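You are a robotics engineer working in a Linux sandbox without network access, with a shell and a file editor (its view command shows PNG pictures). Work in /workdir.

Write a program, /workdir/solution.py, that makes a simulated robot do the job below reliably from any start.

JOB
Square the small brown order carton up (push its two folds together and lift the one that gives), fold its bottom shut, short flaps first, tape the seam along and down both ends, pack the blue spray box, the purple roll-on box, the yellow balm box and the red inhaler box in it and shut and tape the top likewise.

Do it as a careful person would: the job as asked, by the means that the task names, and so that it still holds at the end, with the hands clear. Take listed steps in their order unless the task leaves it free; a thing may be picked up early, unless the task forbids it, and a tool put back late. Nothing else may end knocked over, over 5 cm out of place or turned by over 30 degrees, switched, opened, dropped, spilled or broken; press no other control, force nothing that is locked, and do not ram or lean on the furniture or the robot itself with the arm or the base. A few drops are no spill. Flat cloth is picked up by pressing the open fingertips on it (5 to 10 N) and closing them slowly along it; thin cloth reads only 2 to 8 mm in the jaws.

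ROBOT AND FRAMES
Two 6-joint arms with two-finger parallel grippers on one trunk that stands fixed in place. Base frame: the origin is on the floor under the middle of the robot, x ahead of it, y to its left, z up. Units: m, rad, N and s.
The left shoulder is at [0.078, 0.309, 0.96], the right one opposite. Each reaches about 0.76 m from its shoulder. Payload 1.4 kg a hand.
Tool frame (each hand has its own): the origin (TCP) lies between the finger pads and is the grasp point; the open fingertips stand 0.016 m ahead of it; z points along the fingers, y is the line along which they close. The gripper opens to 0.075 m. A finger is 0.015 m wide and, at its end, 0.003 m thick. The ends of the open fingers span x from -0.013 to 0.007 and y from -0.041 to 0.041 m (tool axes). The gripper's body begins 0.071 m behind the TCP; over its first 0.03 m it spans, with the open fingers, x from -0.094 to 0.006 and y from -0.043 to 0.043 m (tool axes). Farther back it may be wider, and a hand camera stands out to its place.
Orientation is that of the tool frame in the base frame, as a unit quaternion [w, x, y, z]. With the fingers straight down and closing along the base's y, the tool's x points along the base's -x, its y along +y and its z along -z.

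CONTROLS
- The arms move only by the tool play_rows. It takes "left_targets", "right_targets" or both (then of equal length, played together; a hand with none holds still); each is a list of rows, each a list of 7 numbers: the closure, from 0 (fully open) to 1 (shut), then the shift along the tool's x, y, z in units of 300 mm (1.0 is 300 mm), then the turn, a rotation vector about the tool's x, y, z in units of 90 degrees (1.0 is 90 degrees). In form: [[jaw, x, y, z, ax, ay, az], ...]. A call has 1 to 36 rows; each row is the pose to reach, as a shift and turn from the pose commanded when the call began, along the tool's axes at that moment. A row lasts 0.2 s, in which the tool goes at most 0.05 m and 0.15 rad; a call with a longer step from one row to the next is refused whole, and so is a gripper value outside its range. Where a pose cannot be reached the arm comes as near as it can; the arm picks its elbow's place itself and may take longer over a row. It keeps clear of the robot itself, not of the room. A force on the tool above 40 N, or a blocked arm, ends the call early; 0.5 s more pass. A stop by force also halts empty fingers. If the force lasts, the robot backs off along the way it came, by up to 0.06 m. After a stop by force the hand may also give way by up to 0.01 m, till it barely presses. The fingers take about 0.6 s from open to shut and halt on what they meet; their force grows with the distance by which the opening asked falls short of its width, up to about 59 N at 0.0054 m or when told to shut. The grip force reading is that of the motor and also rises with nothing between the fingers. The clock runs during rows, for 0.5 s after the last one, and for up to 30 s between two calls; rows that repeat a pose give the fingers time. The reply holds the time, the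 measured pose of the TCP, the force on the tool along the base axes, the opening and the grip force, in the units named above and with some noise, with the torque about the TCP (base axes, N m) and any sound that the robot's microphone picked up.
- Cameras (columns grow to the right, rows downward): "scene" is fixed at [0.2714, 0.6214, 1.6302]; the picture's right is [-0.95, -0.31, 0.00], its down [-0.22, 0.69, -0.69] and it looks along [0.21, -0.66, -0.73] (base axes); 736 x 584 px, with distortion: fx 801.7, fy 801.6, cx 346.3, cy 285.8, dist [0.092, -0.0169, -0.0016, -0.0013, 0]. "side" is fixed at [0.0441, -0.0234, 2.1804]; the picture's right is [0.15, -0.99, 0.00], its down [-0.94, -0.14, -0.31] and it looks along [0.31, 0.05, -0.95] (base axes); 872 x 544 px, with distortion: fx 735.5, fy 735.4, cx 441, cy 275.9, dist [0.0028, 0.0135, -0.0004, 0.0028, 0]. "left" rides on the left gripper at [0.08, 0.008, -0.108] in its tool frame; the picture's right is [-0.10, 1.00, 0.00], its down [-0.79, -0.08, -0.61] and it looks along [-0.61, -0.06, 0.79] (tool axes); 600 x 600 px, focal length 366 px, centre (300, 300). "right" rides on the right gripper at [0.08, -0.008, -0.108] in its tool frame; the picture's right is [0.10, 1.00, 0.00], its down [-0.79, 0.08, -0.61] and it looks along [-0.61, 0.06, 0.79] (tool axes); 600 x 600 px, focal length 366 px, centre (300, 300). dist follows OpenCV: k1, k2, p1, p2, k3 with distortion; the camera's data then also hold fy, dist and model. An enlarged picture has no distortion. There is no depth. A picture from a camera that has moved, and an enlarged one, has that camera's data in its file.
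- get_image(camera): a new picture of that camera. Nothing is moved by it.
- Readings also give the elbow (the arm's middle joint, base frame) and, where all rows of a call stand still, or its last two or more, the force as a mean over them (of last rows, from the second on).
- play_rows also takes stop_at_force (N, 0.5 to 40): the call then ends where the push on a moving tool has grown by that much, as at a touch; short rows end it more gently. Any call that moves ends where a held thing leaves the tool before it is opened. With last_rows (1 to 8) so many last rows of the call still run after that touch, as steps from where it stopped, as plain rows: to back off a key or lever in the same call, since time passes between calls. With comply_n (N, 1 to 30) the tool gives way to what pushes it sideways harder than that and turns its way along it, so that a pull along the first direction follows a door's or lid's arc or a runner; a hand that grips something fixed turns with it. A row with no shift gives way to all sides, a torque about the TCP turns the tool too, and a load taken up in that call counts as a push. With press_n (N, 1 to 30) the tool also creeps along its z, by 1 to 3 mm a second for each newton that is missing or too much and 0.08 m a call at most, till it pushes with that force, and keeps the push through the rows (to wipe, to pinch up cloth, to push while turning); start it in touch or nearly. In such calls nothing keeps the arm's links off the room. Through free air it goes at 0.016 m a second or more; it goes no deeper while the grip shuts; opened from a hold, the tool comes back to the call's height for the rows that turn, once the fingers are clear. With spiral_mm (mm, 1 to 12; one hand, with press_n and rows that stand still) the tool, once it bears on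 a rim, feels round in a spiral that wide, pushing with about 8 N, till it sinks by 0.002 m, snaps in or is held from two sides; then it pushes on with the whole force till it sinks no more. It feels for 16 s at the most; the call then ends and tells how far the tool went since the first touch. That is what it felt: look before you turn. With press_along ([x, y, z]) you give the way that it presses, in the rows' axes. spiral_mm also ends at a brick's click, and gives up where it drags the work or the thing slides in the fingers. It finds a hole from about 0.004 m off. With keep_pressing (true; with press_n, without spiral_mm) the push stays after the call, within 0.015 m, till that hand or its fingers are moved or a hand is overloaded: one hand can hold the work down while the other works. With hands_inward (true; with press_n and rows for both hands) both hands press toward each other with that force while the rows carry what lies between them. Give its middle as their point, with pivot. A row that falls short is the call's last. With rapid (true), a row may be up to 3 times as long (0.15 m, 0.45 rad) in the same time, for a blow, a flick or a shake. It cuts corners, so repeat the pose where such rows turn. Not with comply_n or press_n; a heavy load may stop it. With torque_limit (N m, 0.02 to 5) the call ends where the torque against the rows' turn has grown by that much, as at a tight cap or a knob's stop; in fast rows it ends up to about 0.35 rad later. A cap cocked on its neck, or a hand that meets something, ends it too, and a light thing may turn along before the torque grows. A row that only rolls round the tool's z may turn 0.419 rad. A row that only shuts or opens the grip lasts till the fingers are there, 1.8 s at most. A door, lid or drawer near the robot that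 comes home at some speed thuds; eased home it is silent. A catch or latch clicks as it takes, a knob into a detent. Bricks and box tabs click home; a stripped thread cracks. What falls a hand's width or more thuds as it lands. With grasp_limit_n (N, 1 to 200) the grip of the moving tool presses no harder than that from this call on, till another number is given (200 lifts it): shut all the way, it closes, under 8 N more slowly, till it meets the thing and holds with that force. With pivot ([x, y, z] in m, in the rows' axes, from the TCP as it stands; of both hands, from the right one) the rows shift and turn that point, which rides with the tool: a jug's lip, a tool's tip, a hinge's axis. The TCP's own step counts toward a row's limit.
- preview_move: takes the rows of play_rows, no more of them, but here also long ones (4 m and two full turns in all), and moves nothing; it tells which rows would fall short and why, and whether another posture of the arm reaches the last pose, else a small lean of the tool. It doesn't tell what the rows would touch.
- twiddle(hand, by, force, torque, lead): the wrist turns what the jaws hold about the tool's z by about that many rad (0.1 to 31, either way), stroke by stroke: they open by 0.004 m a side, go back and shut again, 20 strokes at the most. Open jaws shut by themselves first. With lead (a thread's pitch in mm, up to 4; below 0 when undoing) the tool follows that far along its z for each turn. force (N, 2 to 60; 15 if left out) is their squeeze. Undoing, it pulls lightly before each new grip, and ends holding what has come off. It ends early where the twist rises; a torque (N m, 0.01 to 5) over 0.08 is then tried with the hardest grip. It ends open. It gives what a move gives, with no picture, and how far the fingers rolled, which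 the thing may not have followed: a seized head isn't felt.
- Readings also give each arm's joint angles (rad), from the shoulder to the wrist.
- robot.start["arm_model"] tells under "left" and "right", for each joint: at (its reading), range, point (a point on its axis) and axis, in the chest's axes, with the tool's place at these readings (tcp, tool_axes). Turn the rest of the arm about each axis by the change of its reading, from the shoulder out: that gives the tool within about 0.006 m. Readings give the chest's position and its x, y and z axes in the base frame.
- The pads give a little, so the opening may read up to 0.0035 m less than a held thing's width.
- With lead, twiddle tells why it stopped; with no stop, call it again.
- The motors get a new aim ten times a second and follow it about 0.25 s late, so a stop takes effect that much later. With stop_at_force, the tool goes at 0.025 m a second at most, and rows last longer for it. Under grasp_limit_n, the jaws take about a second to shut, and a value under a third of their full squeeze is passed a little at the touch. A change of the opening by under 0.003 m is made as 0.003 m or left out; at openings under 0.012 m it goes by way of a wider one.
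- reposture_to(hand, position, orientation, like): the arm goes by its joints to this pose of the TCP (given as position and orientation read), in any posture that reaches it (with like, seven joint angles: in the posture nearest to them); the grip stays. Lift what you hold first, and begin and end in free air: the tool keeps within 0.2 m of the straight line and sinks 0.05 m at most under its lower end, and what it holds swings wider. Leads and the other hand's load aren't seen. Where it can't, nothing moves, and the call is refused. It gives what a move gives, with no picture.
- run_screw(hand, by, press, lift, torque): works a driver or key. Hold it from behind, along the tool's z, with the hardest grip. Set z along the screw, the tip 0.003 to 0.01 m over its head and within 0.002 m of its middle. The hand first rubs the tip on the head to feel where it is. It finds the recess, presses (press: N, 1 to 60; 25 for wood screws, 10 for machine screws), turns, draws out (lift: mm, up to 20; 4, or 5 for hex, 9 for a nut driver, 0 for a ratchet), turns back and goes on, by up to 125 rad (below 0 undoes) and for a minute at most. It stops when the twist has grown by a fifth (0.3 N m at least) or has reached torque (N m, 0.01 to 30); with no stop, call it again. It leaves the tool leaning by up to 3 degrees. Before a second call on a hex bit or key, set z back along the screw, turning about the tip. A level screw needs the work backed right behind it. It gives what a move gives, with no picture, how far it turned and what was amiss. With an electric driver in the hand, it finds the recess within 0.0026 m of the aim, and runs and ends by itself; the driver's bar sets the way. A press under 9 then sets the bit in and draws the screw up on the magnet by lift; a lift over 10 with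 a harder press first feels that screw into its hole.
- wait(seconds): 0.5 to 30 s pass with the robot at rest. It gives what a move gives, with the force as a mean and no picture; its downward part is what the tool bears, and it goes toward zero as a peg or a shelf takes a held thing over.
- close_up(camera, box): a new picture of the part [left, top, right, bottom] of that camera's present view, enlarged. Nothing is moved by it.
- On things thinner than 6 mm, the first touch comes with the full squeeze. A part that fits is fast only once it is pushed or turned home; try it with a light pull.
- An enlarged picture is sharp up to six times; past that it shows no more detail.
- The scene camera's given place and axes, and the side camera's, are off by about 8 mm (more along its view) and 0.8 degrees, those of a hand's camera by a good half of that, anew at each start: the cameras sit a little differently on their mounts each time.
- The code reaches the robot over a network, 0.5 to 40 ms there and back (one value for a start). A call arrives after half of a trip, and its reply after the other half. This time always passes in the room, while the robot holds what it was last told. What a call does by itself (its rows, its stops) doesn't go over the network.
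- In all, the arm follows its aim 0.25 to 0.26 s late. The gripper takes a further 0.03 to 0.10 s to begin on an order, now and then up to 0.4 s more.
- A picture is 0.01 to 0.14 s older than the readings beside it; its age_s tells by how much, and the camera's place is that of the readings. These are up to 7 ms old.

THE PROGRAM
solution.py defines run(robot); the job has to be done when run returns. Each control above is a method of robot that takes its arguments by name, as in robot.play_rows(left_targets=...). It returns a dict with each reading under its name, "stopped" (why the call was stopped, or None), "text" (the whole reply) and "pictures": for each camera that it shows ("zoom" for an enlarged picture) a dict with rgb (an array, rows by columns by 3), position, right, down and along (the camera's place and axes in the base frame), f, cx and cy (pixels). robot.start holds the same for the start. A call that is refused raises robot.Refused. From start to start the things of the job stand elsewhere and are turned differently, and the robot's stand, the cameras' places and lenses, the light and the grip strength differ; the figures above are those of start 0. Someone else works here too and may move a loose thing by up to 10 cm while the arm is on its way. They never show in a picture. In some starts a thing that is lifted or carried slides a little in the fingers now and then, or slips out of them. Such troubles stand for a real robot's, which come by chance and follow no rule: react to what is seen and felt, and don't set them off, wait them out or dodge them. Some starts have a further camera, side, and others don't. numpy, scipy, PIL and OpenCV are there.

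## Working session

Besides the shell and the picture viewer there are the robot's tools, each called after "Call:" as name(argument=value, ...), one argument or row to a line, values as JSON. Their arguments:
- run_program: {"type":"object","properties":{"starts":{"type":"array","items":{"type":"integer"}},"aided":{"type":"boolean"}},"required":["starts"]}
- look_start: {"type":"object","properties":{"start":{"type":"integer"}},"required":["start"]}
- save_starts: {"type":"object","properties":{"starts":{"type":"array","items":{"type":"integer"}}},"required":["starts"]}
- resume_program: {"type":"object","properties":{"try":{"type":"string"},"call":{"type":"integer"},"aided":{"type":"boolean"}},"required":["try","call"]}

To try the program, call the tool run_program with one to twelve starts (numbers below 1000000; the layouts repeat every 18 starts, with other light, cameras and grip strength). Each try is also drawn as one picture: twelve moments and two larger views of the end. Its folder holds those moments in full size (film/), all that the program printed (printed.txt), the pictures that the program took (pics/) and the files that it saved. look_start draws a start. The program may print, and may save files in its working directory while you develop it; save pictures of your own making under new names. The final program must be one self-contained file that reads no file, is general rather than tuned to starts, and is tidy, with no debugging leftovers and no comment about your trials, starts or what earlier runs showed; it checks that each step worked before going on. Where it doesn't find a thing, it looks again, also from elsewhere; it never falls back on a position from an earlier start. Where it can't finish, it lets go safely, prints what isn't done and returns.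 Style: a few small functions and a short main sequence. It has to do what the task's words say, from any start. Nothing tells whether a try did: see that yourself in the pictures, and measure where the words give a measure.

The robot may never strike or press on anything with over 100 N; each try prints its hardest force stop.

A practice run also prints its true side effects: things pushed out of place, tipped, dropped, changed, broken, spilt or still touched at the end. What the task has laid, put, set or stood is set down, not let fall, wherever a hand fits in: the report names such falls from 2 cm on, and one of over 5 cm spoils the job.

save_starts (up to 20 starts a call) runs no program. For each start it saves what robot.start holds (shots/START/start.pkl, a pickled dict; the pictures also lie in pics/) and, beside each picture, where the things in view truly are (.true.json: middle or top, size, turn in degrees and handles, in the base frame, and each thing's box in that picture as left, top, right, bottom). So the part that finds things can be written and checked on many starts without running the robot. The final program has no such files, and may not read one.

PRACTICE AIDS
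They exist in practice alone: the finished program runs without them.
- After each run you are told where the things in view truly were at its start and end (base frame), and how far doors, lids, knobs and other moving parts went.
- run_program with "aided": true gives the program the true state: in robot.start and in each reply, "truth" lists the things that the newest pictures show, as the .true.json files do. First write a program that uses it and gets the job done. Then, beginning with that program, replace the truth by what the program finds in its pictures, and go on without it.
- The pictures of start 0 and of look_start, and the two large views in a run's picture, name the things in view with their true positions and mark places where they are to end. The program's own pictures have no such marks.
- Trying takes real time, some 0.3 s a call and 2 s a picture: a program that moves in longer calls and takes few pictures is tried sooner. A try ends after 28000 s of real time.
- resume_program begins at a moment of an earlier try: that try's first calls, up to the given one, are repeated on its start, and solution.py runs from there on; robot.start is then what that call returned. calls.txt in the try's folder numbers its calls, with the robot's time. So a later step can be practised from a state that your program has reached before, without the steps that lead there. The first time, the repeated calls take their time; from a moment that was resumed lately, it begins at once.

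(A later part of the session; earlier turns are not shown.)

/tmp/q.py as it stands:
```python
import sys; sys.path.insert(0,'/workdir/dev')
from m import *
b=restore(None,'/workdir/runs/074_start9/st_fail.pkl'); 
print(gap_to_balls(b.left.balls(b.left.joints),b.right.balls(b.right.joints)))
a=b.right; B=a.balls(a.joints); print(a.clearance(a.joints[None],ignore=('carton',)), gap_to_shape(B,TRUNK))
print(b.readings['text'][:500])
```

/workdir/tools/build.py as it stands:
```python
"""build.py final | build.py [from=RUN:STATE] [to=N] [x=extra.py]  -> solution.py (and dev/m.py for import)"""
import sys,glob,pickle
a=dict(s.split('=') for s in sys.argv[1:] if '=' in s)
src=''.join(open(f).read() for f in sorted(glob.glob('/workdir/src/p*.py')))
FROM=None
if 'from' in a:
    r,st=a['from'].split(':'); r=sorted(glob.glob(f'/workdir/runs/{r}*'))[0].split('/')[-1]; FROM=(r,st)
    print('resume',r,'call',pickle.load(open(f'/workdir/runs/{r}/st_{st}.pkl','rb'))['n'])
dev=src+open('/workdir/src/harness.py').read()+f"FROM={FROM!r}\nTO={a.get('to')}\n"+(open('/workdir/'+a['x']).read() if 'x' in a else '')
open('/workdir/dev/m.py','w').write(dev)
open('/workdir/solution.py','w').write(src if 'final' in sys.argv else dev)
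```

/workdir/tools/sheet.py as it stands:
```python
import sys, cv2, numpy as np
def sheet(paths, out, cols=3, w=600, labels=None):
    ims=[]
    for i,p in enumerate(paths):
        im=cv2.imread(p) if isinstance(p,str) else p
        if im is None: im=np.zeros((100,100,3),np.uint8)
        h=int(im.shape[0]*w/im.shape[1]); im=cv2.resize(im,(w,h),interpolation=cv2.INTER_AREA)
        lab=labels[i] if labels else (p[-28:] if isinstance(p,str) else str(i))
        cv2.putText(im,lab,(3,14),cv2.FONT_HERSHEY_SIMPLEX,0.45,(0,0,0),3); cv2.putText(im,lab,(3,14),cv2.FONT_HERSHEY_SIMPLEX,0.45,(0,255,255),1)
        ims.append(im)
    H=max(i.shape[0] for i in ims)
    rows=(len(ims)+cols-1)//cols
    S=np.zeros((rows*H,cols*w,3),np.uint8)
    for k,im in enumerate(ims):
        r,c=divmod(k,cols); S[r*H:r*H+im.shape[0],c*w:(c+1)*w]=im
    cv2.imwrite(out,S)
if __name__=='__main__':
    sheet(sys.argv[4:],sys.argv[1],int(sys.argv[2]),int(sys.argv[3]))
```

```bash
cd /workdir && sed -n 305,443p src/p2_arm.py && cat x/q.py && sed -n 1,215p src/harness.py | cut -c1-220 | sed -n 120,215p
```

```text
            if all(ways):
                return [q, goal]
            firsts += [q] * int(ways[0])
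            lasts += [q] * int(ways[1])
        for a, b in sorted(itertools.product(firsts, lasts), key=lambda pair: length(*pair))[:60]:
            if free(a, b):
                return [a, b, goal]
    raise Trouble('there is no free way for an arm')


class Bot:
    """Both arms, the cameras and what is known of the things around."""

    def __init__(self, robot):
        self.robot, self.readings = robot, robot.start
        self.arms = self.left, self.right = Arm(self, 'left'), Arm(self, 'right')
        self.obstacles, self.places = {}, {}
        self.errors, self.root = np.zeros(len(ERROR_SPREAD)), np.diag(ERROR_SPREAD)
        self.fixed = {name: View(picture, name) for name, picture in robot.start['pictures'].items()
                      if name in CAMERAS[2:]}
        self.tints, self.flat = {}, {}
        self.fold, self.flaps, self.lying, self.upright = 2, np.zeros(4), True, False
        self.seams, self.packed = 0, []

    def send(self, orders, **options):
        """Plays commanded poses, given as equally long lists by arm. A loaded arm gets time to come to rest."""
        paths = {arm: [arm.command] for arm in orders}
        for poses in zip(*orders.values()):
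            count = int(max(steps_between(paths[arm][-1], T, 0.048, 8.3) for arm, T in zip(orders, poses))) + 1
            for arm, T in zip(orders, poses):
                paths[arm] += line(paths[arm][-1], T, count)
        length, pause = len(next(iter(paths.values()))), 3 * any(arm.busy for arm in orders)
        for first in range(1, length, 33):
            rows = {}
            for arm, path in paths.items():
                local = inverse(arm.command) @ np.array(path[first:first + 33] + path[-1:] * pause * (first + 33 >= length))
                rows[arm.name + '_targets'] = [
                    [1 - arm.opening / OPEN] + (T[:3, 3] / 0.3).tolist()
                    + (rotation_vector(T) / (np.pi / 2)).tolist() for T in local]
            reply = self.robot.play_rows(**rows, **options)
            for arm, path in paths.items():
                arm.command = path[first:first + 33][-1]
            self.take(reply, length - 1)

    def take(self, reply, rows=1):
        """Notes a reply. A single row that fell short does no harm; any other early end is trouble."""
        self.readings = reply
        short = [arm for arm in self.arms if arm.name + ' hand out of reach' in reply['text']]
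        if reply['stopped'] or (short and rows > 1):
            for arm in self.arms:
                arm.restart()
                arm.confirm()
            raise Trouble('a move ended early: %s' % (reply['stopped'] or 'out of reach'))
        for arm in short:
            arm.confirm()

    def wait(self, seconds):
        self.take(self.robot.wait(seconds=seconds))

    def move(self, paths, step=0.025, angle=6, pushes=None, opening=None, tether=False):
        """Moves hands together in straight lines through their poses; pushes grow on the way."""
        legs = max(1, *map(len, paths.values()))
        stops = {arm: ([arm.goal, *poses] + [(arm.goal, *poses)[-1]] * legs)[:legs + 1]
                 for arm, poses in paths.items()}
        counts = [int(max(steps_between(T[k], T[k + 1], step, angle) for T in stops.values())) + (3 if pushes else 1)
                  for k in range(legs)]
        plans = {arm: arm.solve(sum((line(T[k], T[k + 1], counts[k]) for k in range(legs)), []))
                 for arm, T in stops.items()}
        for arm, (_, room) in plans.items():
            check(room.min() > -0.04, 'the %s arm cannot follow a path' % arm.name)
        orders = {arm: [] for arm in plans}
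        for arm, (joints, _) in plans.items():
            force, point = (pushes or {}).get(arm, arm.push)
            arm.opening = arm.opening if opening is None else opening
            for q, present in zip(joints, np.linspace(arm.push[0], force, len(joints) + 1)[1:]):
                arm.push = (present, point)
                orders[arm].append(arm.tethered(arm.order(q)) if tether else arm.order(q))
        self.send(orders)

    def settle(self, *arms, ignore=(), rounds=3, tolerance=0.0015):
        for _ in range(rounds):
            before = [(arm.lead, arm.trim.copy()) for arm in arms]
            if max([arm.correct(ignore) for arm in arms]) < tolerance:
                for arm, (lead, trim) in zip(arms, before):
                    arm.lead, arm.trim = lead, trim
                return
            self.send({arm: [arm.tethered(arm.order(arm.aim))] for arm in arms})

    def eye(self, view, errors):
        """Where the camera of a view was, given the errors of arms and cameras."""
        k = CAMERAS.index(view.camera)
        if view.camera in self.fixed:
            whole = self.fixed[view.camera].stated
            return nudged(whole, errors[24 + 6 * k:][:6]) @ inverse(whole) @ view.stated
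        arm, own = self.arms[k], errors[18 * k:][:18]
        foot, mount = arm.fixtures(own)
        return foot @ arm.links(view.encoders + own[:6])[-1] @ mount

    def learn(self, shift, covariance):
        """Improves the calibration; both are given in units of its present doubt."""
        self.errors = self.errors + self.root @ shift
        self.root = self.root @ np.linalg.cholesky(covariance)
        for k, arm in enumerate(self.arms):
            arm.calibrate(self.errors[18 * k:][:18])
        for view in self.fixed.values():
            view.place = self.eye(view, self.errors)

    def view(self, picture, camera):
        view, k = View(picture, camera, self.tints.get(camera, 1)), CAMERAS.index(camera)
        view.encoders = self.arms[k].encoders if k < 2 else None
        view.place = self.eye(view, self.errors)
        view.rates = np.column_stack([difference(view.place, self.eye(view, self.errors + step)) / 1e-5
                                      for step in 1e-5 * np.eye(len(self.errors))])
        shake = view.rates[:, 18 * k:][:, :6] * JOINT_NOISE if k < 2 else np.zeros((6, 6))
        view.noise = np.linalg.cholesky(shake @ shake.T + 0.0004 ** 2 * np.eye(6))
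        balls = np.concatenate([arm.balls(arm.joints)[:-len(arm.cargo) or None] for arm in self.arms])
        view.blockers = np.c_[at(inverse(view.place), balls[:, :3]), balls[:, 3]]
        return view

    def look(self, arm):
        return self.view(self.robot.get_image(camera=arm.name)['pictures'][arm.name], arm.name)

    def look_fixed(self, target=None, radius=0.2):
        """Views of the fixed cameras, enlarged around target if there is one."""
        views = []
        for name, whole in self.fixed.items():
            if target is None:
                picture = self.robot.get_image(camera=name)['pictures'][name]
            else:
                size = np.array(whole.rgb.shape[1::-1])
                reach = radius * whole.focus[0] / np.linalg.norm(whole.place[:3, 3] - target)
                half = size / 2 * np.clip(2 * reach / size[1], 1 / 6, 0.99)
                middle = np.clip(whole.project(target), half, size - half)
                box = np.r_[middle - half, middle + half].astype(int).tolist()
                picture = self.robot.close_up(camera=name, box=box)['pictures']['zoom']
            views.append(self.view(picture, name))
        return views


QUIET = True
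    k = NOW.get('carton') or TR.get('carton'); w = NOW.get('left wall') or NOW.get('right wall') or {}
    if k: print('  %d lying: fold %.1f (true %s) err' % (bot.robot.n, bot.fold, w.get('now')), ((spot_of(front_wall(bot)) - np.r_[k['centre'][:2], k['yaw']]) * [1000, 1000, 1]).round(0), 'at', bot.places['carton'])
after('track_lying_carton', _ly)

def true_carton():
    w = [NOW.get(k) for k in ('carton', 'back wall')]
    if all(w): return np.r_[np.mean([k['centre'] for k in w], 0)[:2], w[0]['yaw']]
def _st(bot, *a, **k):
    t = true_carton()
    print('  %d carton' % bot.robot.n, bot.places['carton'], 'fold %.0f' % bot.fold, bot.flaps.round(0), t is not None and 'err %s' % (np.r_[(bot.places['carton'] - t)[:2] * 1000, wrap(bot.places['carton'][2] - t[2], 180
after('track_carton', _st)
LASTFIT = [None]
def _acc(bot, fit):
    LASTFIT[0] = fit
    if fit.quality < 0.64: keep_views('q%d' % bot.robot.n, len(fit.views)); dump(bot, 'q%d' % bot.robot.n, quiet=True, x=fit.x, q=fit.quality)
after('accept_carton', _acc)

def watch(*names):
    """a picture and a line after each move made by these functions"""
    mv = Bot.move
    def move(bot, *a, **k):
        mv(bot, *a, **k); st = [f for f in traceback.extract_stack() if f.name in names]
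        if st:
            tag = '%s_%d' % (st[-1].name[:12], st[-1].lineno); whole = bot.fixed['scene']; c = whole.project(np.r_[bot.places['carton'][:2], 0.88]); h = np.array([190, 150]); c = np.clip(c, h, np.array(whole.rgb.shape[1:
            p = bot.robot.close_up(camera='scene', box=np.r_[c - h, c + h].astype(int).tolist())['pictures']['zoom']; cv2.imwrite(f'my_{bot.robot.n:04d}_{tag}.jpg', p['rgb'][..., ::-1])
            t = true_carton(); e = '' if t is None else (np.r_[((t - bot.places['carton']) * [1, 1, 0] @ turn(Z, bot.places['carton'][2]))[:2] * 1000, wrap(t[2] - bot.places['carton'][2], 180)].round(0))
            R = turn(Z, bot.places['carton'][2])
            print(('%d %s ' % (bot.robot.n, tag) + ' '.join('%s%s' % (x.name[0], ((at(x.place, x.push[1]) - at(x.goal, x.push[1])) @ R * 1000).round(0)) for x in bot.arms if x in a[0] or x.busy) + ' c%s' % (e,) + flaps()
    Bot.move = move

def true_roller(bot):
    t = NOW.get('red tape gun'); K = standing_pose(bot)
    if not t: return ''
    c, h = at(inverse(K), t['centre']), at(inverse(K), t['handles'][0]); e = h - c
    g = np.arctan2(e[2], e[0]) + np.radians(10.9); side = e[1] / np.linalg.norm(e)
    p = c + 0.1415 * np.array([-np.cos(g), -side, -np.sin(g)]) + 0.0505 * np.array([np.sin(g), 0, -np.cos(g)])
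    own = at(inverse(K) @ bot.right.place @ inverse(bot.right.grip), ROLLER)
    return ' roller true%s own%s g%.0f' % (((p - CREST * Z) * 1000).round(0), ((own - CREST * Z) * 1000).round(0), np.degrees(g))
def _gauge(bot):
    d = difference(WORK_GRIP, bot.right.grip); print('  %d gauge' % bot.robot.n, (d[:3] * 1000).round(0), np.degrees(d[3:]).round(1), true_roller(bot))
after('gauge_gun', _gauge)
FITS = []
_fi = Fit.__init__
def _fi2(s, *a, **k): _fi(s, *a, **k); FITS.append((round(s.quality, 2), s.support, *(np.r_[s.doubt, 0, 0, 0][:3] * [1000, 1000, 1]).round(1).tolist())); del FITS[:-2]
Fit.__init__ = _fi2
def _gun(bot, *a):
    t = NOW.get('red tape gun')
    if t: print('  %d gun at' % bot.robot.n, bot.places['gun'], 'err', ((bot.places['gun'] - np.r_[t['centre'][:2], t['yaw']]) * [1000, 1000, 1]).round(0), *FITS)
after('track_gun', _gun)
def mark(name): after(name, lambda bot, *a, **k: dump(bot, 'c%d' % bot.robot.n))
def felt(bot):
    """force on the roller (carton frame) from the joints' deflection, and what it leaves unexplained"""
    a = bot.right; q = a.joints; K = standing_pose(bot); T = a.place; R = T[:3, :3]; J = a.jacobian(q)
    own = Arm.__new__(Arm); vars(own).update(vars(a)); own.foot = np.eye(4)
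    told = own.solve(a.command)[0]; tau = (told - np.delete(a.reading('joint angles'), 2) + DROOP - a.lead) * STIFFNESS
    f, p = a.weight; tau = tau - J.T @ np.r_[f, np.cross(R @ p, f)]
    r = R @ at(inverse(bot.right.grip), ROLLER); A = np.column_stack([J.T @ np.r_[e, np.cross(r, e)] for e in K[:3, :3].T]); w = 1 / (FRICTION * STIFFNESS)
    F = np.linalg.lstsq(A * w[:, None], tau * w, rcond=None)[0]
    G = inverse(K) @ T @ inverse(bot.right.grip)
    return ' F%s res%s tilt%.0f trim%s' % (F.round(1), ((tau - A @ F) * w).round(0), np.degrees(np.arctan2(-G[2, 0], -G[0, 0])), (a.trim * 100).round(0))
def felt_tip(a, R0=np.eye(3)):
    """force that a hand puts on its push point, from the joints' deflection"""
    q = a.joints; T = a.place; R = T[:3, :3]; J = a.jacobian(q)
    own = Arm.__new__(Arm); vars(own).update(vars(a)); own.foot = np.eye(4)
    tau = (own.solve(a.command)[0] - np.delete(a.reading('joint angles'), 2) + DROOP - a.lead) * STIFFNESS
    f, p = a.weight; tau = tau - J.T @ np.r_[f, np.cross(R @ p, f)]
    r = R @ a.push[1]; A = np.column_stack([J.T @ np.r_[e, np.cross(r, e)] for e in R0.T]); w = 1 / (FRICTION * STIFFNESS)
    return np.linalg.lstsq(A * w[:, None], tau * w, rcond=None)[0].round(1)
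def true_frame(bot):
    bot.robot.get_image(camera='scene'); w = dict(NOW)
    loc = {'carton': (0, 1), 'back wall': (0, -1), 'left wall': (1, 0), 'right wall': (-1, 0)}
    if 'side' in bot.fixed and sum(k in w for k in loc) < 3: bot.robot.get_image(camera='side'); w.update(NOW)
    have = [k for k in loc if k in w]
    if len(have) < 3: return None
    P = np.array([w[k]['centre'] for k in have]); Q = np.array([[loc[k][0] * 0.10175, loc[k][1] * 0.07675, 0] for k in have])
    R = Rotation.align_vectors(P - P.mean(0), Q - Q.mean(0))[0].as_matrix()
    return pose(P.mean(0) - R @ Q.mean(0), R)
def short(s): return s.replace('. ', ' ').replace('.]', ']').replace('   ', ' ').replace('  ', ' ').replace('[ ', '[').replace('-0 ', '0 ')
def report(bot, tag):
    K = true_frame(bot)
    if K is None: print(bot.robot.n, tag, 'no frame'); return
    print(short('%d %s roll%.0f yaw%.0f z%.0f ' % (bot.robot.n, tag, np.degrees(np.arctan2(K[2, 1], K[2, 2])), heading_of(K[:3, 0]), 1000 * (K[2, 3] - TABLE)) + ' '.join('%s%s F%s' % (a.name[0], (at(inverse(K) @ a.place,

_tc, CONTRASTS = tape_contrast, []
def tape_contrast(view, T):
    CONTRASTS.append(_tc(view, T)); return CONTRASTS[-1]
_ct = check_tape
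def check_tape(bot):
    CONTRASTS.clear(); dump(bot, 'c%d' % bot.robot.n, quiet=True)
    try: _ct(bot)
    finally:
        if CONTRASTS: print('  %d tape' % bot.robot.n, len(CONTRASTS) // 11, (np.reshape(CONTRASTS, (-1, 11)).max(0) * 100).astype(int))
        for v in SEEN[-2 - len(bot.fixed):][:2]: cv2.imwrite('my_tape%d_%s.jpg' % (bot.seams, v.camera), v.rgb[..., ::-1].clip(0, 255).astype(np.uint8))
def _fc(bot): print('  %d found carton' % bot.robot.n, bot.places['carton'], 'lying' * bot.lying, 'fold %.0f' % bot.fold, bot.flaps.round(0), flaps())
after('find_carton', _fc)
mark('tape_far_half'); mark('fold_flaps'); mark('lower_box')
```

```bash
cd /workdir && python3 tools/build.py x=x/q.py
```

```text
(no output)
```

Call:
run_program(
  starts=[19,40,34,26,27,31],
  aided=true,
)

```text
start 19: the program ran to its end; ended at 1828 s after 1131 calls; force stops 0; side effects: none; picture: runs/135_start19/film.png
truly, at the start (base frame, m): small brown order carton middle [0.517, -0.228, 0.742], turned -89.0 degrees; blue spray box middle [0.573, 0.119, 0.757], turned 171.0 degrees; small brown order carton inside top [0.47, -0.229, 0.818], turned -89.0 degrees; purple roll-on box middle [0.415, 0.093, 0.757], turned 15.0 degrees; yellow balm box middle [0.475, 0.029, 0.781], turned 0.0 degrees; red inhaler box middle [0.439, -0.051, 0.757], turned 4.0 degrees; small brown order carton left bottom flap middle [0.429, -0.204, 0.748], turned to 0.0 degrees (shut 90.0, open 0.0); small brown order carton front bottom flap middle [0.426, -0.23, 0.742], turned to 0.0 degrees (shut 90.0, open 0.0); small brown order carton left wall middle [0.517, -0.203, 0.748], turned to 2.0 degrees (shut 90.0, open 0.0); small brown order carton back bottom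 flap middle [0.429, -0.38, 0.751], turned to 0.0 degrees (shut 90.0, open 0.0); small brown order carton back wall middle [0.52, -0.378, 0.751], turned to 178.0 degrees (shut 90.0, open 0.0); small brown order carton left top flap middle [0.604, -0.201, 0.748], turned to 0.0 degrees (shut 90.0, open 0.0); brown gift tray middle [0.6, 0.4, 0.755], turned -90.0 degrees; small brown order carton front top flap middle [0.608, -0.226, 0.742], turned to 0.0 degrees (shut 90.0, open 0.0)
truly, at the end (base frame, m): small brown order carton middle [0.486, -0.116, 0.795], turned -47.0 degrees; blue spray box middle [0.456, -0.194, 0.788], turned -136.0 degrees; small brown order carton inside top [0.43, -0.168, 0.748], turned -47.0 degrees; purple roll-on box middle [0.381, -0.111, 0.788], turned 43.0 degrees; yellow balm box middle [0.408, -0.142, 0.788], turned 43.0 degrees; red inhaler box middle [0.486, -0.223, 0.788], turned 44.0 degrees
truly, parts that move: small brown order carton left bottom flap turns from 90 (shut) to 0 (open) degrees: 0 at the start, 0 to 89.7 on the way, 89.7 at the end; small brown order carton front bottom flap turns from 90 (shut) to 0 (open) degrees: 0 at the start, 0 to 90.1 on the way, 90 at the end; small brown order carton left wall turns from 90 (shut) to 0 (open) degrees: 2 at the start, 2 to 88.5 on the way, 88.5 at the end; small brown order carton back bottom flap turns from 90 (shut) to 0 (open) degrees: 0 at the start, 0 to 90 on the way, 90 at the end; small brown order carton back wall turns from 90 (shut) to 0 (open) degrees: 178 at the start, 91.5 to 178 on the way, 91.5 at the end; small brown order carton left top flap turns from 90 (shut) to 0 (open) degrees: 0 at the start, -0.6 to 100.3 on the way, 90 at the end; small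 brown order carton front top flap turns from 90 (shut) to 0 (open) degrees: 0 at the start, -1.7 to 90.3 on the way, 90.3 at the end; small brown order carton right bottom flap turns from 90 (shut) to 0 (open) degrees: -0 at the start, -0 to 89.7 on the way, 89.7 at the end

start 40: the program ran to its end; ended at 1703 s after 1051 calls; force stops 0; side effects: none; picture: runs/135_start40/film.png
truly, at the start (base frame, m): small brown order carton middle [0.51, -0.115, 0.742], turned -90.0 degrees; blue spray box middle [0.475, 0.265, 0.781], turned 0.0 degrees; small brown order carton inside top [0.463, -0.115, 0.818], turned -90.0 degrees; purple roll-on box middle [0.479, 0.197, 0.781], turned 0.0 degrees; yellow balm box middle [0.541, 0.129, 0.757], turned 0.0 degrees; red inhaler box middle [0.479, 0.061, 0.781], turned 0.0 degrees; small brown order carton left bottom flap middle [0.423, -0.09, 0.748], turned to 0.0 degrees (shut 90.0, open 0.0); small brown order carton front bottom flap middle [0.419, -0.115, 0.742], turned to 0.0 degrees (shut 90.0, open 0.0); small brown order carton back bottom flap middle [0.419, -0.265, 0.751], turned to 0.0 degrees (shut 90.0, open 0.0); small brown order carton left wall middle [0.51, -0.09, 0.748], turned to 2.0 degrees (shut 90.0, open 0.0); small brown order carton right bottom flap middle [0.423, -0.29, 0.744], turned to -0.0 degrees (shut 90.0, open 0.0); small brown order carton back wall middle [0.51, -0.265, 0.751], turned to 178.0 degrees (shut 90.0, open 0.0); small brown order carton right wall middle [0.51, -0.29, 0.744], turned to 2.0 degrees (shut 90.0, open 0.0); small brown order carton left top flap middle [0.597, -0.09, 0.748], turned to 0.0 degrees (shut 90.0, open 0.0); small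 brown order carton front top flap middle [0.601, -0.115, 0.742], turned to 0.0 degrees (shut 90.0, open 0.0); brown gift tray middle [0.6, 0.5, 0.755], turned -90.0 degrees
truly, at the end (base frame, m): small brown order carton middle [0.489, -0.114, 0.795], turned -46.0 degrees; blue spray box middle [0.49, -0.231, 0.788], turned 46.0 degrees; small brown order carton inside top [0.433, -0.167, 0.748], turned -46.0 degrees; purple roll-on box middle [0.383, -0.114, 0.788], turned 43.0 degrees; yellow balm box middle [0.464, -0.195, 0.788], turned -137.0 degrees; red inhaler box middle [0.411, -0.143, 0.788], turned 43.0 degrees
truly, parts that move: small brown order carton left bottom flap turns from 90 (shut) to 0 (open) degrees: 0 at the start, 0 to 110.8 on the way, 89.7 at the end; small brown order carton front bottom flap turns from 90 (shut) to 0 (open) degrees: 0 at the start, 0 to 90.3 on the way, 90 at the end; small brown order carton back bottom flap turns from 90 (shut) to 0 (open) degrees: 0 at the start, -2.1 to 90.3 on the way, 90 at the end; small brown order carton left wall turns from 90 (shut) to 0 (open) degrees: 2 at the start, 2 to 135 on the way, 87.8 at the end; small brown order carton right bottom flap turns from 90 (shut) to 0 (open) degrees: -0 at the start, -0 to 97.9 on the way, 89.7 at the end; small brown order carton back wall turns from 90 (shut) to 0 (open) degrees: 178 at the start, 45 to 178 on the way, 92.2 at the end; small brown order carton right wall turns from 90 (shut) to 0 (open) degrees: 2 at the start, 2 to 135 on the way, 87.8 at the end; small brown order carton left top flap turns from 90 (shut) to 0 (open) degrees: 0 at the start, -1.3 to 100.3 on the way, 90 at the end

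start 34: the program ran to its end; ended at 1608 s after 1003 calls; force stops 0; side effects: none; picture: runs/135_start34/film.png
truly, at the start (base frame, m): small brown order carton middle [0.402, -0.193, 0.742], turned -59.0 degrees; blue spray box middle [0.403, 0.229, 0.757], turned 178.0 degrees; small brown order carton inside top [0.362, -0.217, 0.818], turned -59.0 degrees; purple roll-on box middle [0.448, 0.133, 0.781], turned 2.0 degrees; yellow balm box middle [0.383, 0.072, 0.781], turned 5.0 degrees; red inhaler box middle [0.389, -0.009, 0.781], turned -2.0 degrees; small brown order carton left bottom flap middle [0.314, -0.216, 0.748], turned to 0.0 degrees (shut 90.0, open 0.0); small brown order carton front bottom flap middle [0.324, -0.24, 0.742], turned to 0.0 degrees (shut 90.0, open 0.0); small brown order carton left wall middle [0.389, -0.172, 0.748], turned to 2.0 degrees (shut 90.0, open 0.0); small brown order carton back bottom flap middle [0.4, -0.369, 0.751], turned to 0.0 degrees (shut 90.0, open 0.0); small brown order carton left top flap middle [0.465, -0.127, 0.748], turned to 0.0 degrees (shut 90.0, open 0.0); small brown order carton back wall middle [0.479, -0.322, 0.751], turned to 178.0 degrees (shut 90.0, open 0.0); small brown order carton front top flap middle [0.481, -0.147, 0.742], turned to 0.0 degrees (shut 90.0, open 0.0); small brown order carton back top flap middle [0.557, -0.276, 0.751], turned to 0.0 degrees (shut 90.0, open 0.0); small brown order carton right top flap middle [0.567, -0.299, 0.744], turned to -0.0 degrees (shut 90.0, open 0.0); carton leaflet middle [0.694, 0.065, 0.873], turned -90.0 degrees
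truly, at the end (base frame, m): small brown order carton middle [0.475, -0.116, 0.795], turned -49.0 degrees; blue spray box middle [0.446, -0.197, 0.788], turned 41.0 degrees; purple roll-on box middle [0.398, -0.142, 0.788], turned 40.0 degrees; yellow balm box middle [0.371, -0.11, 0.788], turned 41.0 degrees; red inhaler box middle [0.474, -0.23, 0.788], turned 43.0 degrees; red tape gun middle [0.499, -0.571, 0.769], turned 10.0 degrees
truly, parts that move: small brown order carton left bottom flap turns from 90 (shut) to 0 (open) degrees: 0 at the start, 0 to 107.9 on the way, 89.7 at the end; small brown order carton front bottom flap turns from 90 (shut) to 0 (open) degrees: 0 at the start, -0.7 to 90.3 on the way, 90 at the end; small brown order carton left wall turns from 90 (shut) to 0 (open) degrees: 2 at the start, 2 to 135 on the way, 87.4 at the end; small brown order carton back bottom flap turns from 90 (shut) to 0 (open) degrees: 0 at the start, -1.9 to 90.3 on the way, 90 at the end; small brown order carton left top flap turns from 90 (shut) to 0 (open) degrees: 0 at the start, -1.4 to 100.2 on the way, 90 at the end; small brown order carton back wall turns from 90 (shut) to 0 (open) degrees: 178 at the start, 45 to 178 on the way, 92.6 at the end; small brown order carton front top flap turns from 90 (shut) to 0 (open) degrees: 0 at the start, -1.9 to 90.3 on the way, 90.3 at the end; small brown order carton back top flap turns from 90 (shut) to 0 (open) degrees: 0 at the start, -12.5 to 90.3 on the way, 90.1 at the end

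start 26: the program ran to its end; ended at 1971 s after 1255 calls; force stops 0; side effects: none; picture: runs/135_start26/film.png
truly, at the start (base frame, m): small brown order carton middle [0.291, -0.22, 0.742], turned -118.0 degrees; blue spray box middle [0.626, 0.125, 0.757], turned -161.0 degrees; small brown order carton inside top [0.249, -0.198, 0.818], turned -118.0 degrees; purple roll-on box middle [0.493, 0.074, 0.757], turned 119.0 degrees; yellow balm box middle [0.438, -0.086, 0.757], turned 140.0 degrees; red inhaler box middle [0.578, -0.117, 0.757], turned 53.0 degrees; small brown order carton left wall middle [0.303, -0.198, 0.748], turned to 2.0 degrees (shut 90.0, open 0.0); small brown order carton left top flap middle [0.38, -0.239, 0.748], turned to 0.0 degrees (shut 90.0, open 0.0); small brown order carton front top flap middle [0.371, -0.263, 0.742], turned to 0.0 degrees (shut 90.0, open 0.0); small brown order carton left bottom flap middle [0.225, -0.157, 0.748], turned to 0.0 degrees (shut 90.0, open 0.0); small brown order carton front bottom flap middle [0.21, -0.177, 0.742], turned to 0.0 degrees (shut 90.0, open 0.0); small brown order carton back wall middle [0.22, -0.352, 0.751], turned to 178.0 degrees (shut 90.0, open 0.0); small brown order carton back top flap middle [0.301, -0.395, 0.751], turned to 0.0 degrees (shut 90.0, open 0.0); small brown order carton back bottom flap middle [0.14, -0.309, 0.751], turned to 0.0 degrees (shut 90.0, open 0.0); carton leaflet middle [0.678, -0.233, 0.873], turned -135.0 degrees; red tape gun middle [0.09, -0.545, 0.769], turned -35.0 degrees
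truly, at the end (base frame, m): small brown order carton middle [0.464, -0.093, 0.795], turned -47.0 degrees; blue spray box middle [0.434, -0.173, 0.788], turned -138.0 degrees; red tape gun middle [0.089, -0.544, 0.769], turned -35.0 degrees
truly, parts that move: small brown order carton left wall turns from 90 (shut) to 0 (open) degrees: 2 at the start, 2 to 135 on the way, 87.9 at the end; small brown order carton left top flap turns from 90 (shut) to 0 (open) degrees: 0 at the start, -2 to 100.2 on the way, 90 at the end; small brown order carton front top flap turns from 90 (shut) to 0 (open) degrees: 0 at the start, -4.1 to 90.3 on the way, 90.3 at the end; small brown order carton left bottom flap turns from 90 (shut) to 0 (open) degrees: 0 at the start, 0 to 107.1 on the way, 89.7 at the end; small brown order carton front bottom flap turns from 90 (shut) to 0 (open) degrees: 0 at the start, -0.4 to 90.3 on the way, 90 at the end; small brown order carton back wall turns from 90 (shut) to 0 (open) degrees: 178 at the start, 45 to 178 on the way, 92.1 at the end; small brown order carton back top flap turns from 90 (shut) to 0 (open) degrees: 0 at the start, -2.3 to 90.3 on the way, 90 at the end; small brown order carton back bottom flap turns from 90 (shut) to 0 (open) degrees: 0 at the start, -1.9 to 90.3 on the way, 90 at the end
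!! call 1076 shut_and_tape:2390 fold_flaps:2161 press_near_flap:2148
Trouble: the long flaps are not both held down

start 27: the program ran to its end; ended at 1695 s after 1044 calls; force stops 0; side effects: none; picture: runs/135_start27/film.png
truly, at the start (base frame, m): small brown order carton middle [0.42, -0.3, 0.742], turned -81.0 degrees; blue spray box middle [0.293, 0.153, 0.757], turned 174.0 degrees; small brown order carton inside top [0.373, -0.307, 0.818], turned -81.0 degrees; purple roll-on box middle [0.425, 0.077, 0.757], turned 27.0 degrees; yellow balm box middle [0.375, -0.021, 0.781], turned 0.0 degrees; red inhaler box middle [0.44, -0.103, 0.757], turned 162.0 degrees; small brown order carton left bottom flap middle [0.33, -0.289, 0.748], turned to 0.0 degrees (shut 90.0, open 0.0); small brown order carton front bottom flap middle [0.33, -0.314, 0.742], turned to 0.0 degrees (shut 90.0, open 0.0); small brown order carton left wall middle [0.416, -0.275, 0.748], turned to 2.0 degrees (shut 90.0, open 0.0); small brown order carton left top flap middle [0.502, -0.261, 0.748], turned to 0.0 degrees (shut 90.0, open 0.0); small brown order carton back bottom flap middle [0.353, -0.462, 0.751], turned to 0.0 degrees (shut 90.0, open 0.0); small brown order carton front top flap middle [0.51, -0.285, 0.742], turned to 0.0 degrees (shut 90.0, open 0.0); small brown order carton back wall middle [0.444, -0.448, 0.751], turned to 178.0 degrees (shut 90.0, open 0.0); small brown order carton back top flap middle [0.534, -0.433, 0.751], turned to 0.0 degrees (shut 90.0, open 0.0); brown gift tray middle [0.5, 0.35, 0.755], turned -90.0 degrees; carton leaflet middle [0.643, -0.031, 0.873], turned -91.0 degrees
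truly, at the end (base frame, m): small brown order carton middle [0.456, -0.121, 0.795], turned -48.0 degrees; blue spray box middle [0.349, -0.114, 0.788], turned 42.0 degrees; small brown order carton inside top [0.399, -0.173, 0.748], turned -48.0 degrees; purple roll-on box middle [0.377, -0.145, 0.788], turned 42.0 degrees; yellow balm box middle [0.425, -0.202, 0.788], turned 43.0 degrees; red inhaler box middle [0.453, -0.231, 0.788], turned 43.0 degrees; red tape gun middle [0.45, -0.675, 0.769], turned 10.0 degrees; small brown order carton back wall middle [0.343, -0.226, 0.795], turned to 90.8 degrees (shut 90.0, open 0.0); small brown order carton back top flap middle [0.371, -0.2, 0.848], turned to 90.0 degrees (shut 90.0, open 0.0)
truly, parts that move: small brown order carton left bottom flap turns from 90 (shut) to 0 (open) degrees: 0 at the start, 0 to 89.7 on the way, 89.7 at the end; small brown order carton front bottom flap turns from 90 (shut) to 0 (open) degrees: 0 at the start, 0 to 90 on the way, 90 at the end; small brown order carton left wall turns from 90 (shut) to 0 (open) degrees: 2 at the start, 2 to 89.3 on the way, 89.2 at the end; small brown order carton left top flap turns from 90 (shut) to 0 (open) degrees: 0 at the start, 0 to 100.2 on the way, 90 at the end; small brown order carton back bottom flap turns from 90 (shut) to 0 (open) degrees: 0 at the start, 0 to 90 on the way, 90 at the end; small brown order carton front top flap turns from 90 (shut) to 0 (open) degrees: 0 at the start, -1.9 to 90.3 on the way, 90.3 at the end; small brown order carton back wall turns from 90 (shut) to 0 (open) degrees: 178 at the start, 90.7 to 178 on the way, 90.8 at the end; small brown order carton back top flap turns from 90 (shut) to 0 (open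) degrees: 0 at the start, -15.4 to 90.3 on the way, 90 at the end

start 31: the program ran to its end; ended at 1703 s after 1058 calls; force stops 0; side effects: none; picture: runs/135_start31/film.png
truly, at the start (base frame, m): small brown order carton middle [0.476, -0.276, 0.742], turned -102.0 degrees; blue spray box middle [0.47, 0.125, 0.781], turned -7.0 degrees; small brown order carton inside top [0.43, -0.266, 0.818], turned -102.0 degrees; purple roll-on box middle [0.536, 0.041, 0.757], turned 177.0 degrees; yellow balm box middle [0.475, -0.021, 0.781], turned 0.0 degrees; red inhaler box middle [0.509, -0.097, 0.757], turned -5.0 degrees; small brown order carton left bottom flap middle [0.395, -0.234, 0.748], turned to 0.0 degrees (shut 90.0, open 0.0); small brown order carton front bottom flap middle [0.386, -0.257, 0.742], turned to 0.0 degrees (shut 90.0, open 0.0); small brown order carton back bottom flap middle [0.356, -0.404, 0.751], turned to 0.0 degrees (shut 90.0, open 0.0); small brown order carton left wall middle [0.481, -0.251, 0.748], turned to 2.0 degrees (shut 90.0, open 0.0); small brown order carton back wall middle [0.445, -0.423, 0.751], turned to 178.0 degrees (shut 90.0, open 0.0); small brown order carton left top flap middle [0.566, -0.269, 0.748], turned to 0.0 degrees (shut 90.0, open 0.0); small brown order carton front top flap middle [0.565, -0.295, 0.742], turned to 0.0 degrees (shut 90.0, open 0.0); small brown order carton back top flap middle [0.535, -0.441, 0.751], turned to 0.0 degrees (shut 90.0, open 0.0); brown gift tray middle [0.6, 0.35, 0.755], turned -90.0 degrees
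truly, at the end (base frame, m): small brown order carton middle [0.491, -0.119, 0.795], turned -49.0 degrees; blue spray box middle [0.488, -0.23, 0.788], turned 44.0 degrees; small brown order carton inside top [0.434, -0.17, 0.748], turned -49.0 degrees; purple roll-on box middle [0.462, -0.199, 0.788], turned -138.0 degrees; yellow balm box middle [0.415, -0.146, 0.788], turned 41.0 degrees; red inhaler box middle [0.387, -0.115, 0.788], turned -139.0 degrees
truly, parts that move: small brown order carton left bottom flap turns from 90 (shut) to 0 (open) degrees: 0 at the start, 0 to 108.9 on the way, 89.7 at the end; small brown order carton front bottom flap turns from 90 (shut) to 0 (open) degrees: 0 at the start, -0.2 to 90.3 on the way, 90 at the end; small brown order carton back bottom flap turns from 90 (shut) to 0 (open) degrees: 0 at the start, -1.9 to 90.3 on the way, 90 at the end; small brown order carton left wall turns from 90 (shut) to 0 (open) degrees: 2 at the start, 2 to 135 on the way, 87.8 at the end; small brown order carton back wall turns from 90 (shut) to 0 (open) degrees: 178 at the start, 45 to 178 on the way, 92.2 at the end; small brown order carton left top flap turns from 90 (shut) to 0 (open) degrees: 0 at the start, 0 to 100.3 on the way, 90 at the end; small brown order carton front top flap turns from 90 (shut) to 0 (open) degrees: 0 at the start, -2.7 to 90.3 on the way, 90.3 at the end; small brown order carton back top flap turns from 90 (shut) to 0 (open) degrees: 0 at the start, -19.9 to 90.3 on the way, 90.1 at the end
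```

```bash
cd /workdir && for s in 19 40 34 26 27 31; do echo "--- $s"; grep -E "tape [0-9]|!!|Trouble|packed|did not" runs/135_start$s/log.txt | cut -c1-150; done; ls runs/135_start26 | head -40; python3 tools/sheet.py v/a.png 4 400 $(for s in 19 40 34 26 27 31; do echo runs/135_start$s/my_tape1_left.jpg runs/135_start$s/my_tape1_right.jpg; done)
```

```text
--- 19
  651 tape 4 [30 30 31 32 33 33 33 15 15 31 30]
  1096 tape 8 [31 32 32 34 33 33 33 16 16 33 50]
--- 40
  569 tape 4 [34 34 33 32 46 31 33 22 19 31 31]
  1019 tape 4 [34 33 32 32 31 32 33 20 20 36 35]
--- 34
  518 tape 4 [31 30 30 30 28 27 30 21 21 29 28]
  969 tape 4 [35 34 32 30 28 29 31 24 23 35 34]
--- 26
  730 tape 4 [32 31 31 31 31 32 34 16 21 29 28]
!! call 1076 shut_and_tape:2390 fold_flaps:2161 press_near_flap:2148
Trouble: the long flaps are not both held down
  1222 tape 4 [32 32 31 31 31 31 32  7  7 29 29]
--- 27
  600 tape 4 [30 30 30 30 31 31 31 16 14 32 29]
  1036 tape 4 [29 29 30 30 29 29 31 27 26 31 30]
--- 31
  594 tape 8 [34 33 33 32 29 29 31 17 15 27 26]
  1023 tape 4 [27 27 27 28 28 28 29 21 21 30 29]
calls.txt
film
film.png
log.txt
my_tape0_left.jpg
my_tape0_right.jpg
my_tape1_left.jpg
my_tape1_right.jpg
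pics
printed.txt
solution.py
st_1.pkl
st_10.pkl
st_11.pkl
st_2.pkl
st_3.pkl
st_4.pkl
st_5.pkl
st_6.pkl
st_7.pkl
st_8.pkl
st_9.pkl
st_c1076.pkl
st_c1130.pkl
st_c1205.pkl
st_c1216.pkl
st_c169.pkl
st_c195.pkl
st_c220.pkl
st_c242.pkl
st_c261.pkl
st_c282.pkl
st_c307.pkl
st_c332.pkl
st_c351.pkl
st_c376.pkl
st_c399.pkl
st_c615.pkl
st_c713.pkl
st_c724.pkl
```

View /workdir/v/a.png

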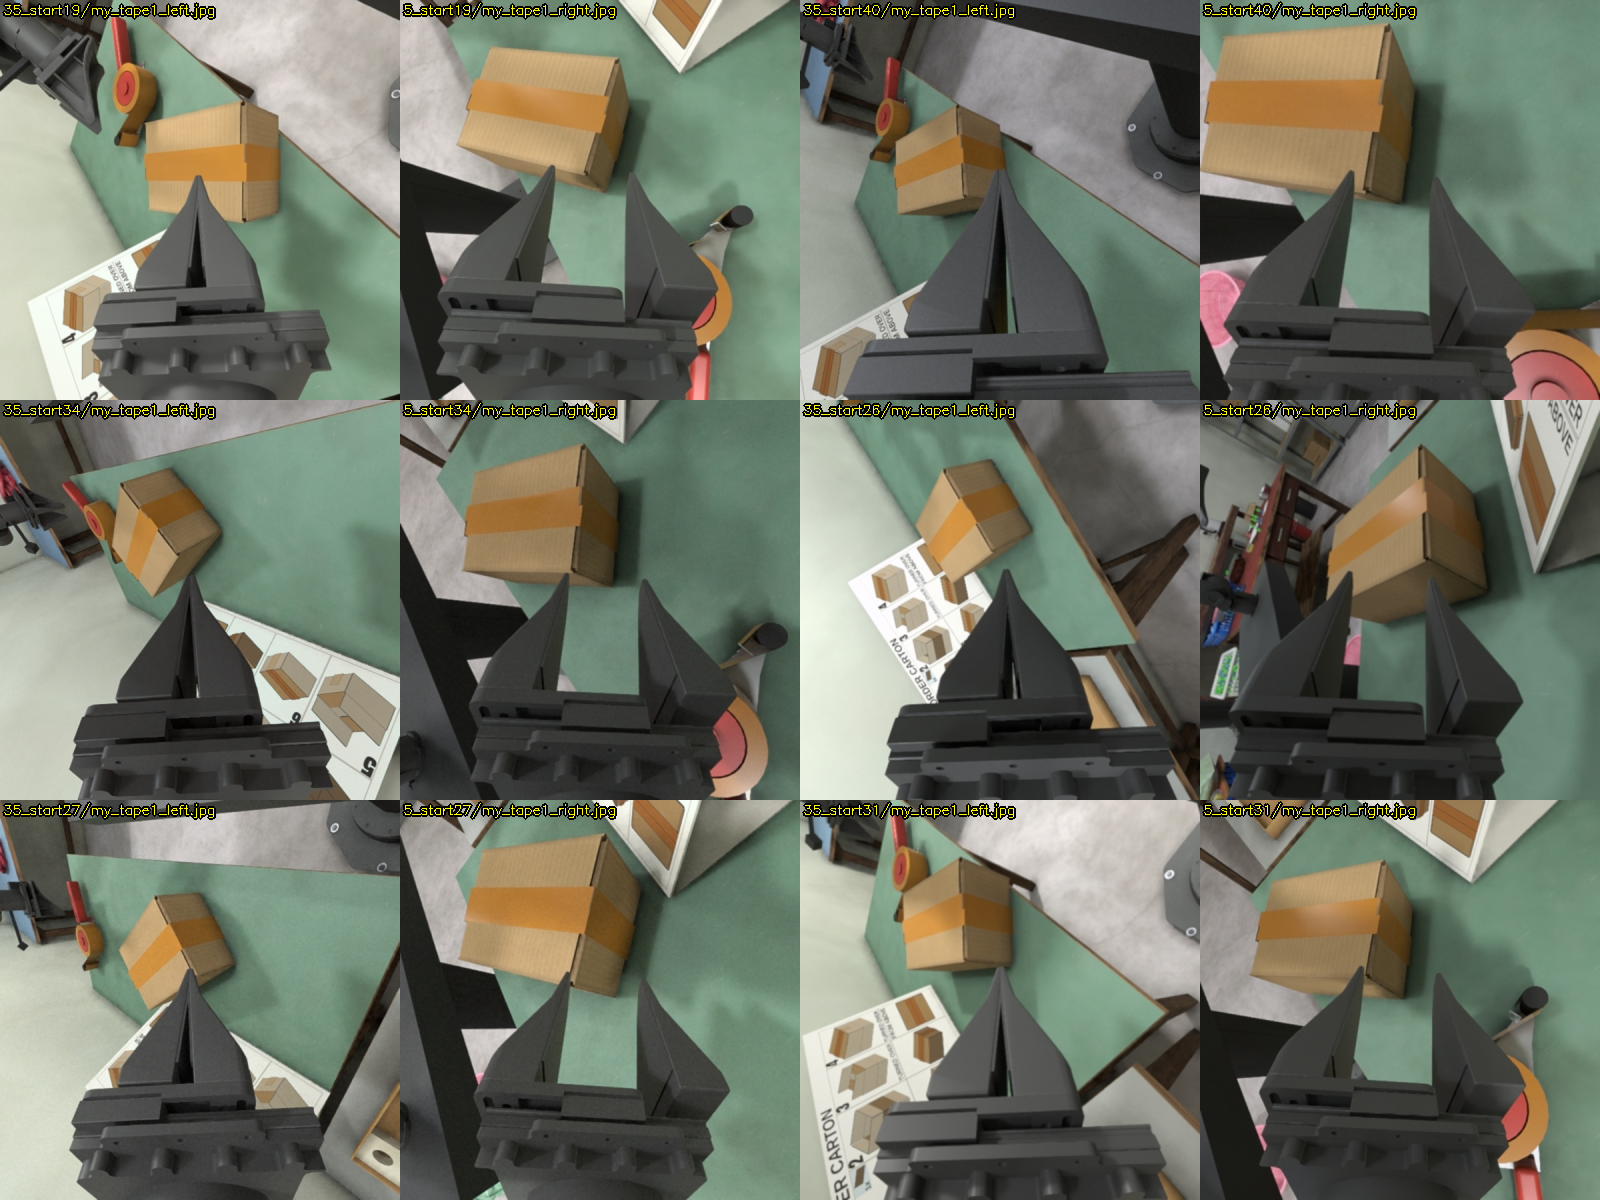

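```bash
cd /workdir && grep -n -B14 -A22 "!! call 1076" runs/135_start26/log.txt | cut -c1-200; sed -n 255,347p src/p7_close.py
```

```text
57-== state c833 call 833 t=1303
58-  856 carry_box right yellow [  0.232  -0.489 131.924]  19s
59-  873 carton [  0.398  -0.163 130.635] fold 92 [-1. -2.  1. -0.] err [-11.  -3.  -0.]  90 bbf90 fbf90 lw88 rbf90 rw88 q 0.82 [126, 166, 134]
60-== state c887 call 887 t=1376
61-  912 carry_box right red [  0.234  -0.491 -48.045]  21s
62-  929 carton [  0.398  -0.163 130.703] fold 92 [-0. -1.  1. -2.] err [-11.  -2.  -0.]  90 bbf90 lbf90 lw88 rbf90 rw88 q 0.83 [126, 183, 125]
63-== state c944 call 944 t=1455
64-  967 carry_box right blue [  0.313  -0.353 -36.883]  18s
65-  984 carton [  0.398  -0.162 130.574] fold 92 [-0. -2.  1. -2.] err [-11.  -2.  -0.]  90 bbf90 lbf90 lw88 rbf90 rw88 q 0.80 [122, 166, 129]
66-== state c999 call 999 t=1530
67-== 9 pack the boxes: call 1001 t=1531 real 221 cpu 33
68-  1007 carton [  0.397  -0.163 130.565] fold 92 [-1. -2.  1. -2.] err [-11.  -3.  -0.]  90 bbf90 lbf90 lw88 rbf90 rw88 q 0.86 [47, 91, 190, 134]
69-  1028 carton [  0.398  -0.162 130.295] fold 92 [-1. 95.  0. 94.] err [-11.  -3.  -1.]  90 bbf90 fbf90 lbf90 ltf94 lw88 rtf94 rw88 q 0.76 [80, 110, 113]
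70-  1049 carton [  0.395  -0.151 134.384] fold 92 [94. 95. -1. 93.] err [-12.  -3.  -1.]  90 bbf90 fbf90 ftf90 ltf90 lw88 rbf90 rtf90 rw88 q 0.86 [54, 163, 100]
71:!! call 1076 shut_and_tape:2390 fold_flaps:2161 press_near_flap:2148
72-Trouble: the long flaps are not both held down
73-  1096 found carton [  0.398  -0.149 132.196]  fold 92 [52. 87. 52. 87.] T [0.464, -0.093, 0.795] yaw -47.0 tilt 90 btf52
74-  1098 gun at [  0.055  -0.549 -15.059] err [-14.  -2.  -0.] (0.11, 15, 0.9, 1.3, 0.6) (0.68, 74, 0.7, 0.9, 0.2)
75-  1102 carton [  0.398  -0.15  132.433] fold 92 [53. 87. 51. 84.] err [-11.  -3.  -1.]  90 bbf90 btf52 fbf90 ftf52 lbf90 ltf89 lw88 rtf89 rw88 q 0.77 [83, 183, 137]
76-  1121 carton [  0.398  -0.149 132.452] fold 92 [90. 87. 56. 85.] err [-11.  -3.  -1.]  90 bbf90 btf53 ftf90 ltf90 lw88 rbf90 rtf90 rw88 q 0.82 [47, 159, 89]
77-== state c1130 call 1130 t=1757
78-  1135 gun at [  0.054  -0.55  -15.408] err [-15.  -3.  -0.] (0.82, 99, 0.6, 0.8, 0.2) (0.81, 98, 0.6, 0.8, 0.2)
79-  1150 carton [  0.397  -0.149 132.186] fold 92 [91. 87. 90. 84.] err [-12.  -3.  -1.]  90 bbf90 btf90 ftf90 ltf90 lw88 rtf90 rw88 q 0.92 [119, 161, 89]
80-  1154 gauge [-2. -1. -2.] [-0.6 -0.2 -0.6]  roller true[-152.  -12.   16.] own[-150.   -1.   15.] g84
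81-  1190 carton [  0.398  -0.149 132.117] fold 92 [88. 87. 89. 84.] err [-11.  -3.  -1.]  90 bbf90 btf90 ftf90 ltf90 lw88 rtf90 rw88 q 0.71 [31, 0, 63, 81]
82-== state c1205 call 1205 t=1891
83-   NOTE 1206 ['heard: snap']
84-  1216 gun at [  0.054  -0.548 -14.703] err [-15.  -2.   0.] (0.75, 116, 0.6, 0.7, 0.2) (0.75, 116, 0.6, 0.7, 0.2)
85-  1222 tape 4 [32 32 31 31 31 31 32  7  7 29 29]
86-== 10 shut and tape its top: call 1222 t=1923 real 282 cpu 28
87-  1228 gun at [  0.054  -0.549 -13.114] err [-15.  -3.   2.] (0.74, 125, 0.6, 0.7, 0.2) (0.65, 118, 0.6, 0.7, 0.3)
88-  1247 gun at [  0.076  -0.547 -34.237] err [-13.  -3.   1.] (0.8, 160, 0.5, 0.7, 0.2) (0.8, 158, 0.5, 0.7, 0.2)
89-== 11 put the tape gun back: call 1247 t=1960 real 19 cpu 2
def end_pinch(bot, k, angle):
    """A hold on a long flap's end; a shallower one if the other long flap has sprung into the way."""
    if k == FAR and bot.flaps[NEAR] > 20:
        return pinch(bot, k, 0.097, 0.057, 20, angle)
    return pinch(bot, k, 0.089, 0.057, 28 if bot.upright else 20, angle)


def roll_long_flap(bot, k, end):
    """The left fingers pinch a long flap at its end and roll it most of the way shut."""
    left = bot.left
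    opening = np.interp(bot.flaps[k], (30, 60), (0.04, 0.024))
    K = approach(bot, {left: (backed(end_pinch(bot, k, bot.flaps[k]), 0.055), opening)})
    start = bot.flaps[k]
    left.move(K @ backed(end_pinch(bot, k, start), 0.04))
    left.settle()
    left.move(K @ end_pinch(bot, k, start), step=0.008)
    left.set_jaws(0, grasp_limit_n=40)
    check(holds_card(left), 'a long flap was not gripped')
    left.press(-3 * Z)
    left.move(*[K @ end_pinch(bot, k, angle) for angle in np.linspace(start, end, 6)[1:]], step=0.006, angle=3.5)
    bot.flaps[k] = end
    put_standing_carton(bot)
    return K


def slip_off(bot, K, k, angle):
    T = K @ end_pinch(bot, k, angle)
    bot.left.press(0 * Z, T, step=0.01)
    bot.left.set_jaws(0.016)
    bot.left.move(T, backed(shifted(T, 0.02 * K[:3, 0]), 0.03), step=0.01)


def press_far_flap(bot):
    """The right fingers leave the short flaps, once the far one holds them, and press that flat.

    They come down steeply so as not to slip, and then lean away to make room for the left arm.
    """
    right, rolled, handed = bot.right, bot.flaps[FAR] < 65, 68 if bot.upright else 73

    def on_flap(angle, R=facing(-90, 76)):
        return against_flap(bot, FAR, angle, 0.044, -0.055 * X, R)

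    K = roll_long_flap(bot, FAR, handed) if rolled else standing_pose(bot)
    above = right.raised(K @ on_flap(bot.flaps[FAR])[0], 0.035)
    if right.busy:
        right.press(0 * Z, right.raised(right.goal, 0.05), step=0.012)
        right.move(above, step=0.012, opening=0)
    else:
        right.travel(above, 0)
    right.settle()
    push_flaps(bot, K, {right: on_flap(bot.flaps[FAR])}, 1.2, step=0.005)
    if rolled:
        slip_off(bot, K, FAR, handed)
    push_flaps(bot, K, {right: on_flap(90)}, 3, step=0.005)
    right.move(K @ on_flap(90, facing(-64, 60, -18))[0], angle=4)
    bot.flaps[FAR] = 90
    put_standing_carton(bot)


def press_near_flap(bot):
    """One left finger folds the near flap flat, and the other one lands on the far flap."""
    left = bot.left

    def fork(angle):
        return against_flap(bot, NEAR, angle, 0.057, 0.066 * X, facing(195, np.interp(angle, (35, 90), (35, 50))), TIP - 0.02 * Y)

    ready = shifted(fork(35)[0], [0, 0.015, 0.015])
    if bot.flaps[NEAR] < 33:
        K = roll_long_flap(bot, NEAR, 68)
        bot.wait(5)
        slip_off(bot, K, NEAR, 42)
        left.move(K @ shifted(ready, [0.05, 0, 0.03]), K @ ready, step=0.015, opening=0.04)
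    else:
        K = approach(bot, {left: (ready, 0.04)})
    left.settle()
    for angle, share in ((50, 1), (68, 1.4), (80, 1.9), (90, 2.3)):
        push_flaps(bot, K, {left: fork(angle)}, share, step=0.006, tether=True)
        left.settle(ignore=[(K @ flap_frame(bot, NEAR, angle))[:3, 2]], rounds=2, tolerance=0.006)
    left.press(-12 * Z)
    check(np.abs((left.place - left.goal)[:3, 3] @ K[:3, 1:3]).max() < 0.013, 'the long flaps are not both held down')
    bot.right.press(0 * Z, shifted(bot.right.goal, 0.06 * Z), step=0.012)
    bot.flaps[NEAR] = 90
    put_standing_carton(bot)


def fold_flaps(bot):
    """Shuts the upper end, short flaps first; the left hand keeps holding it."""
    (drag_carton if bot.flaps[FAR] < 15 else shove_carton)(bot, work_spot(bot))
    if bot.flaps[[LEFT_END, RIGHT_END]].min() < 75:
        true_up(bot)
        fold_short_flaps(bot)
    press_far_flap(bot)
    press_near_flap(bot)
```

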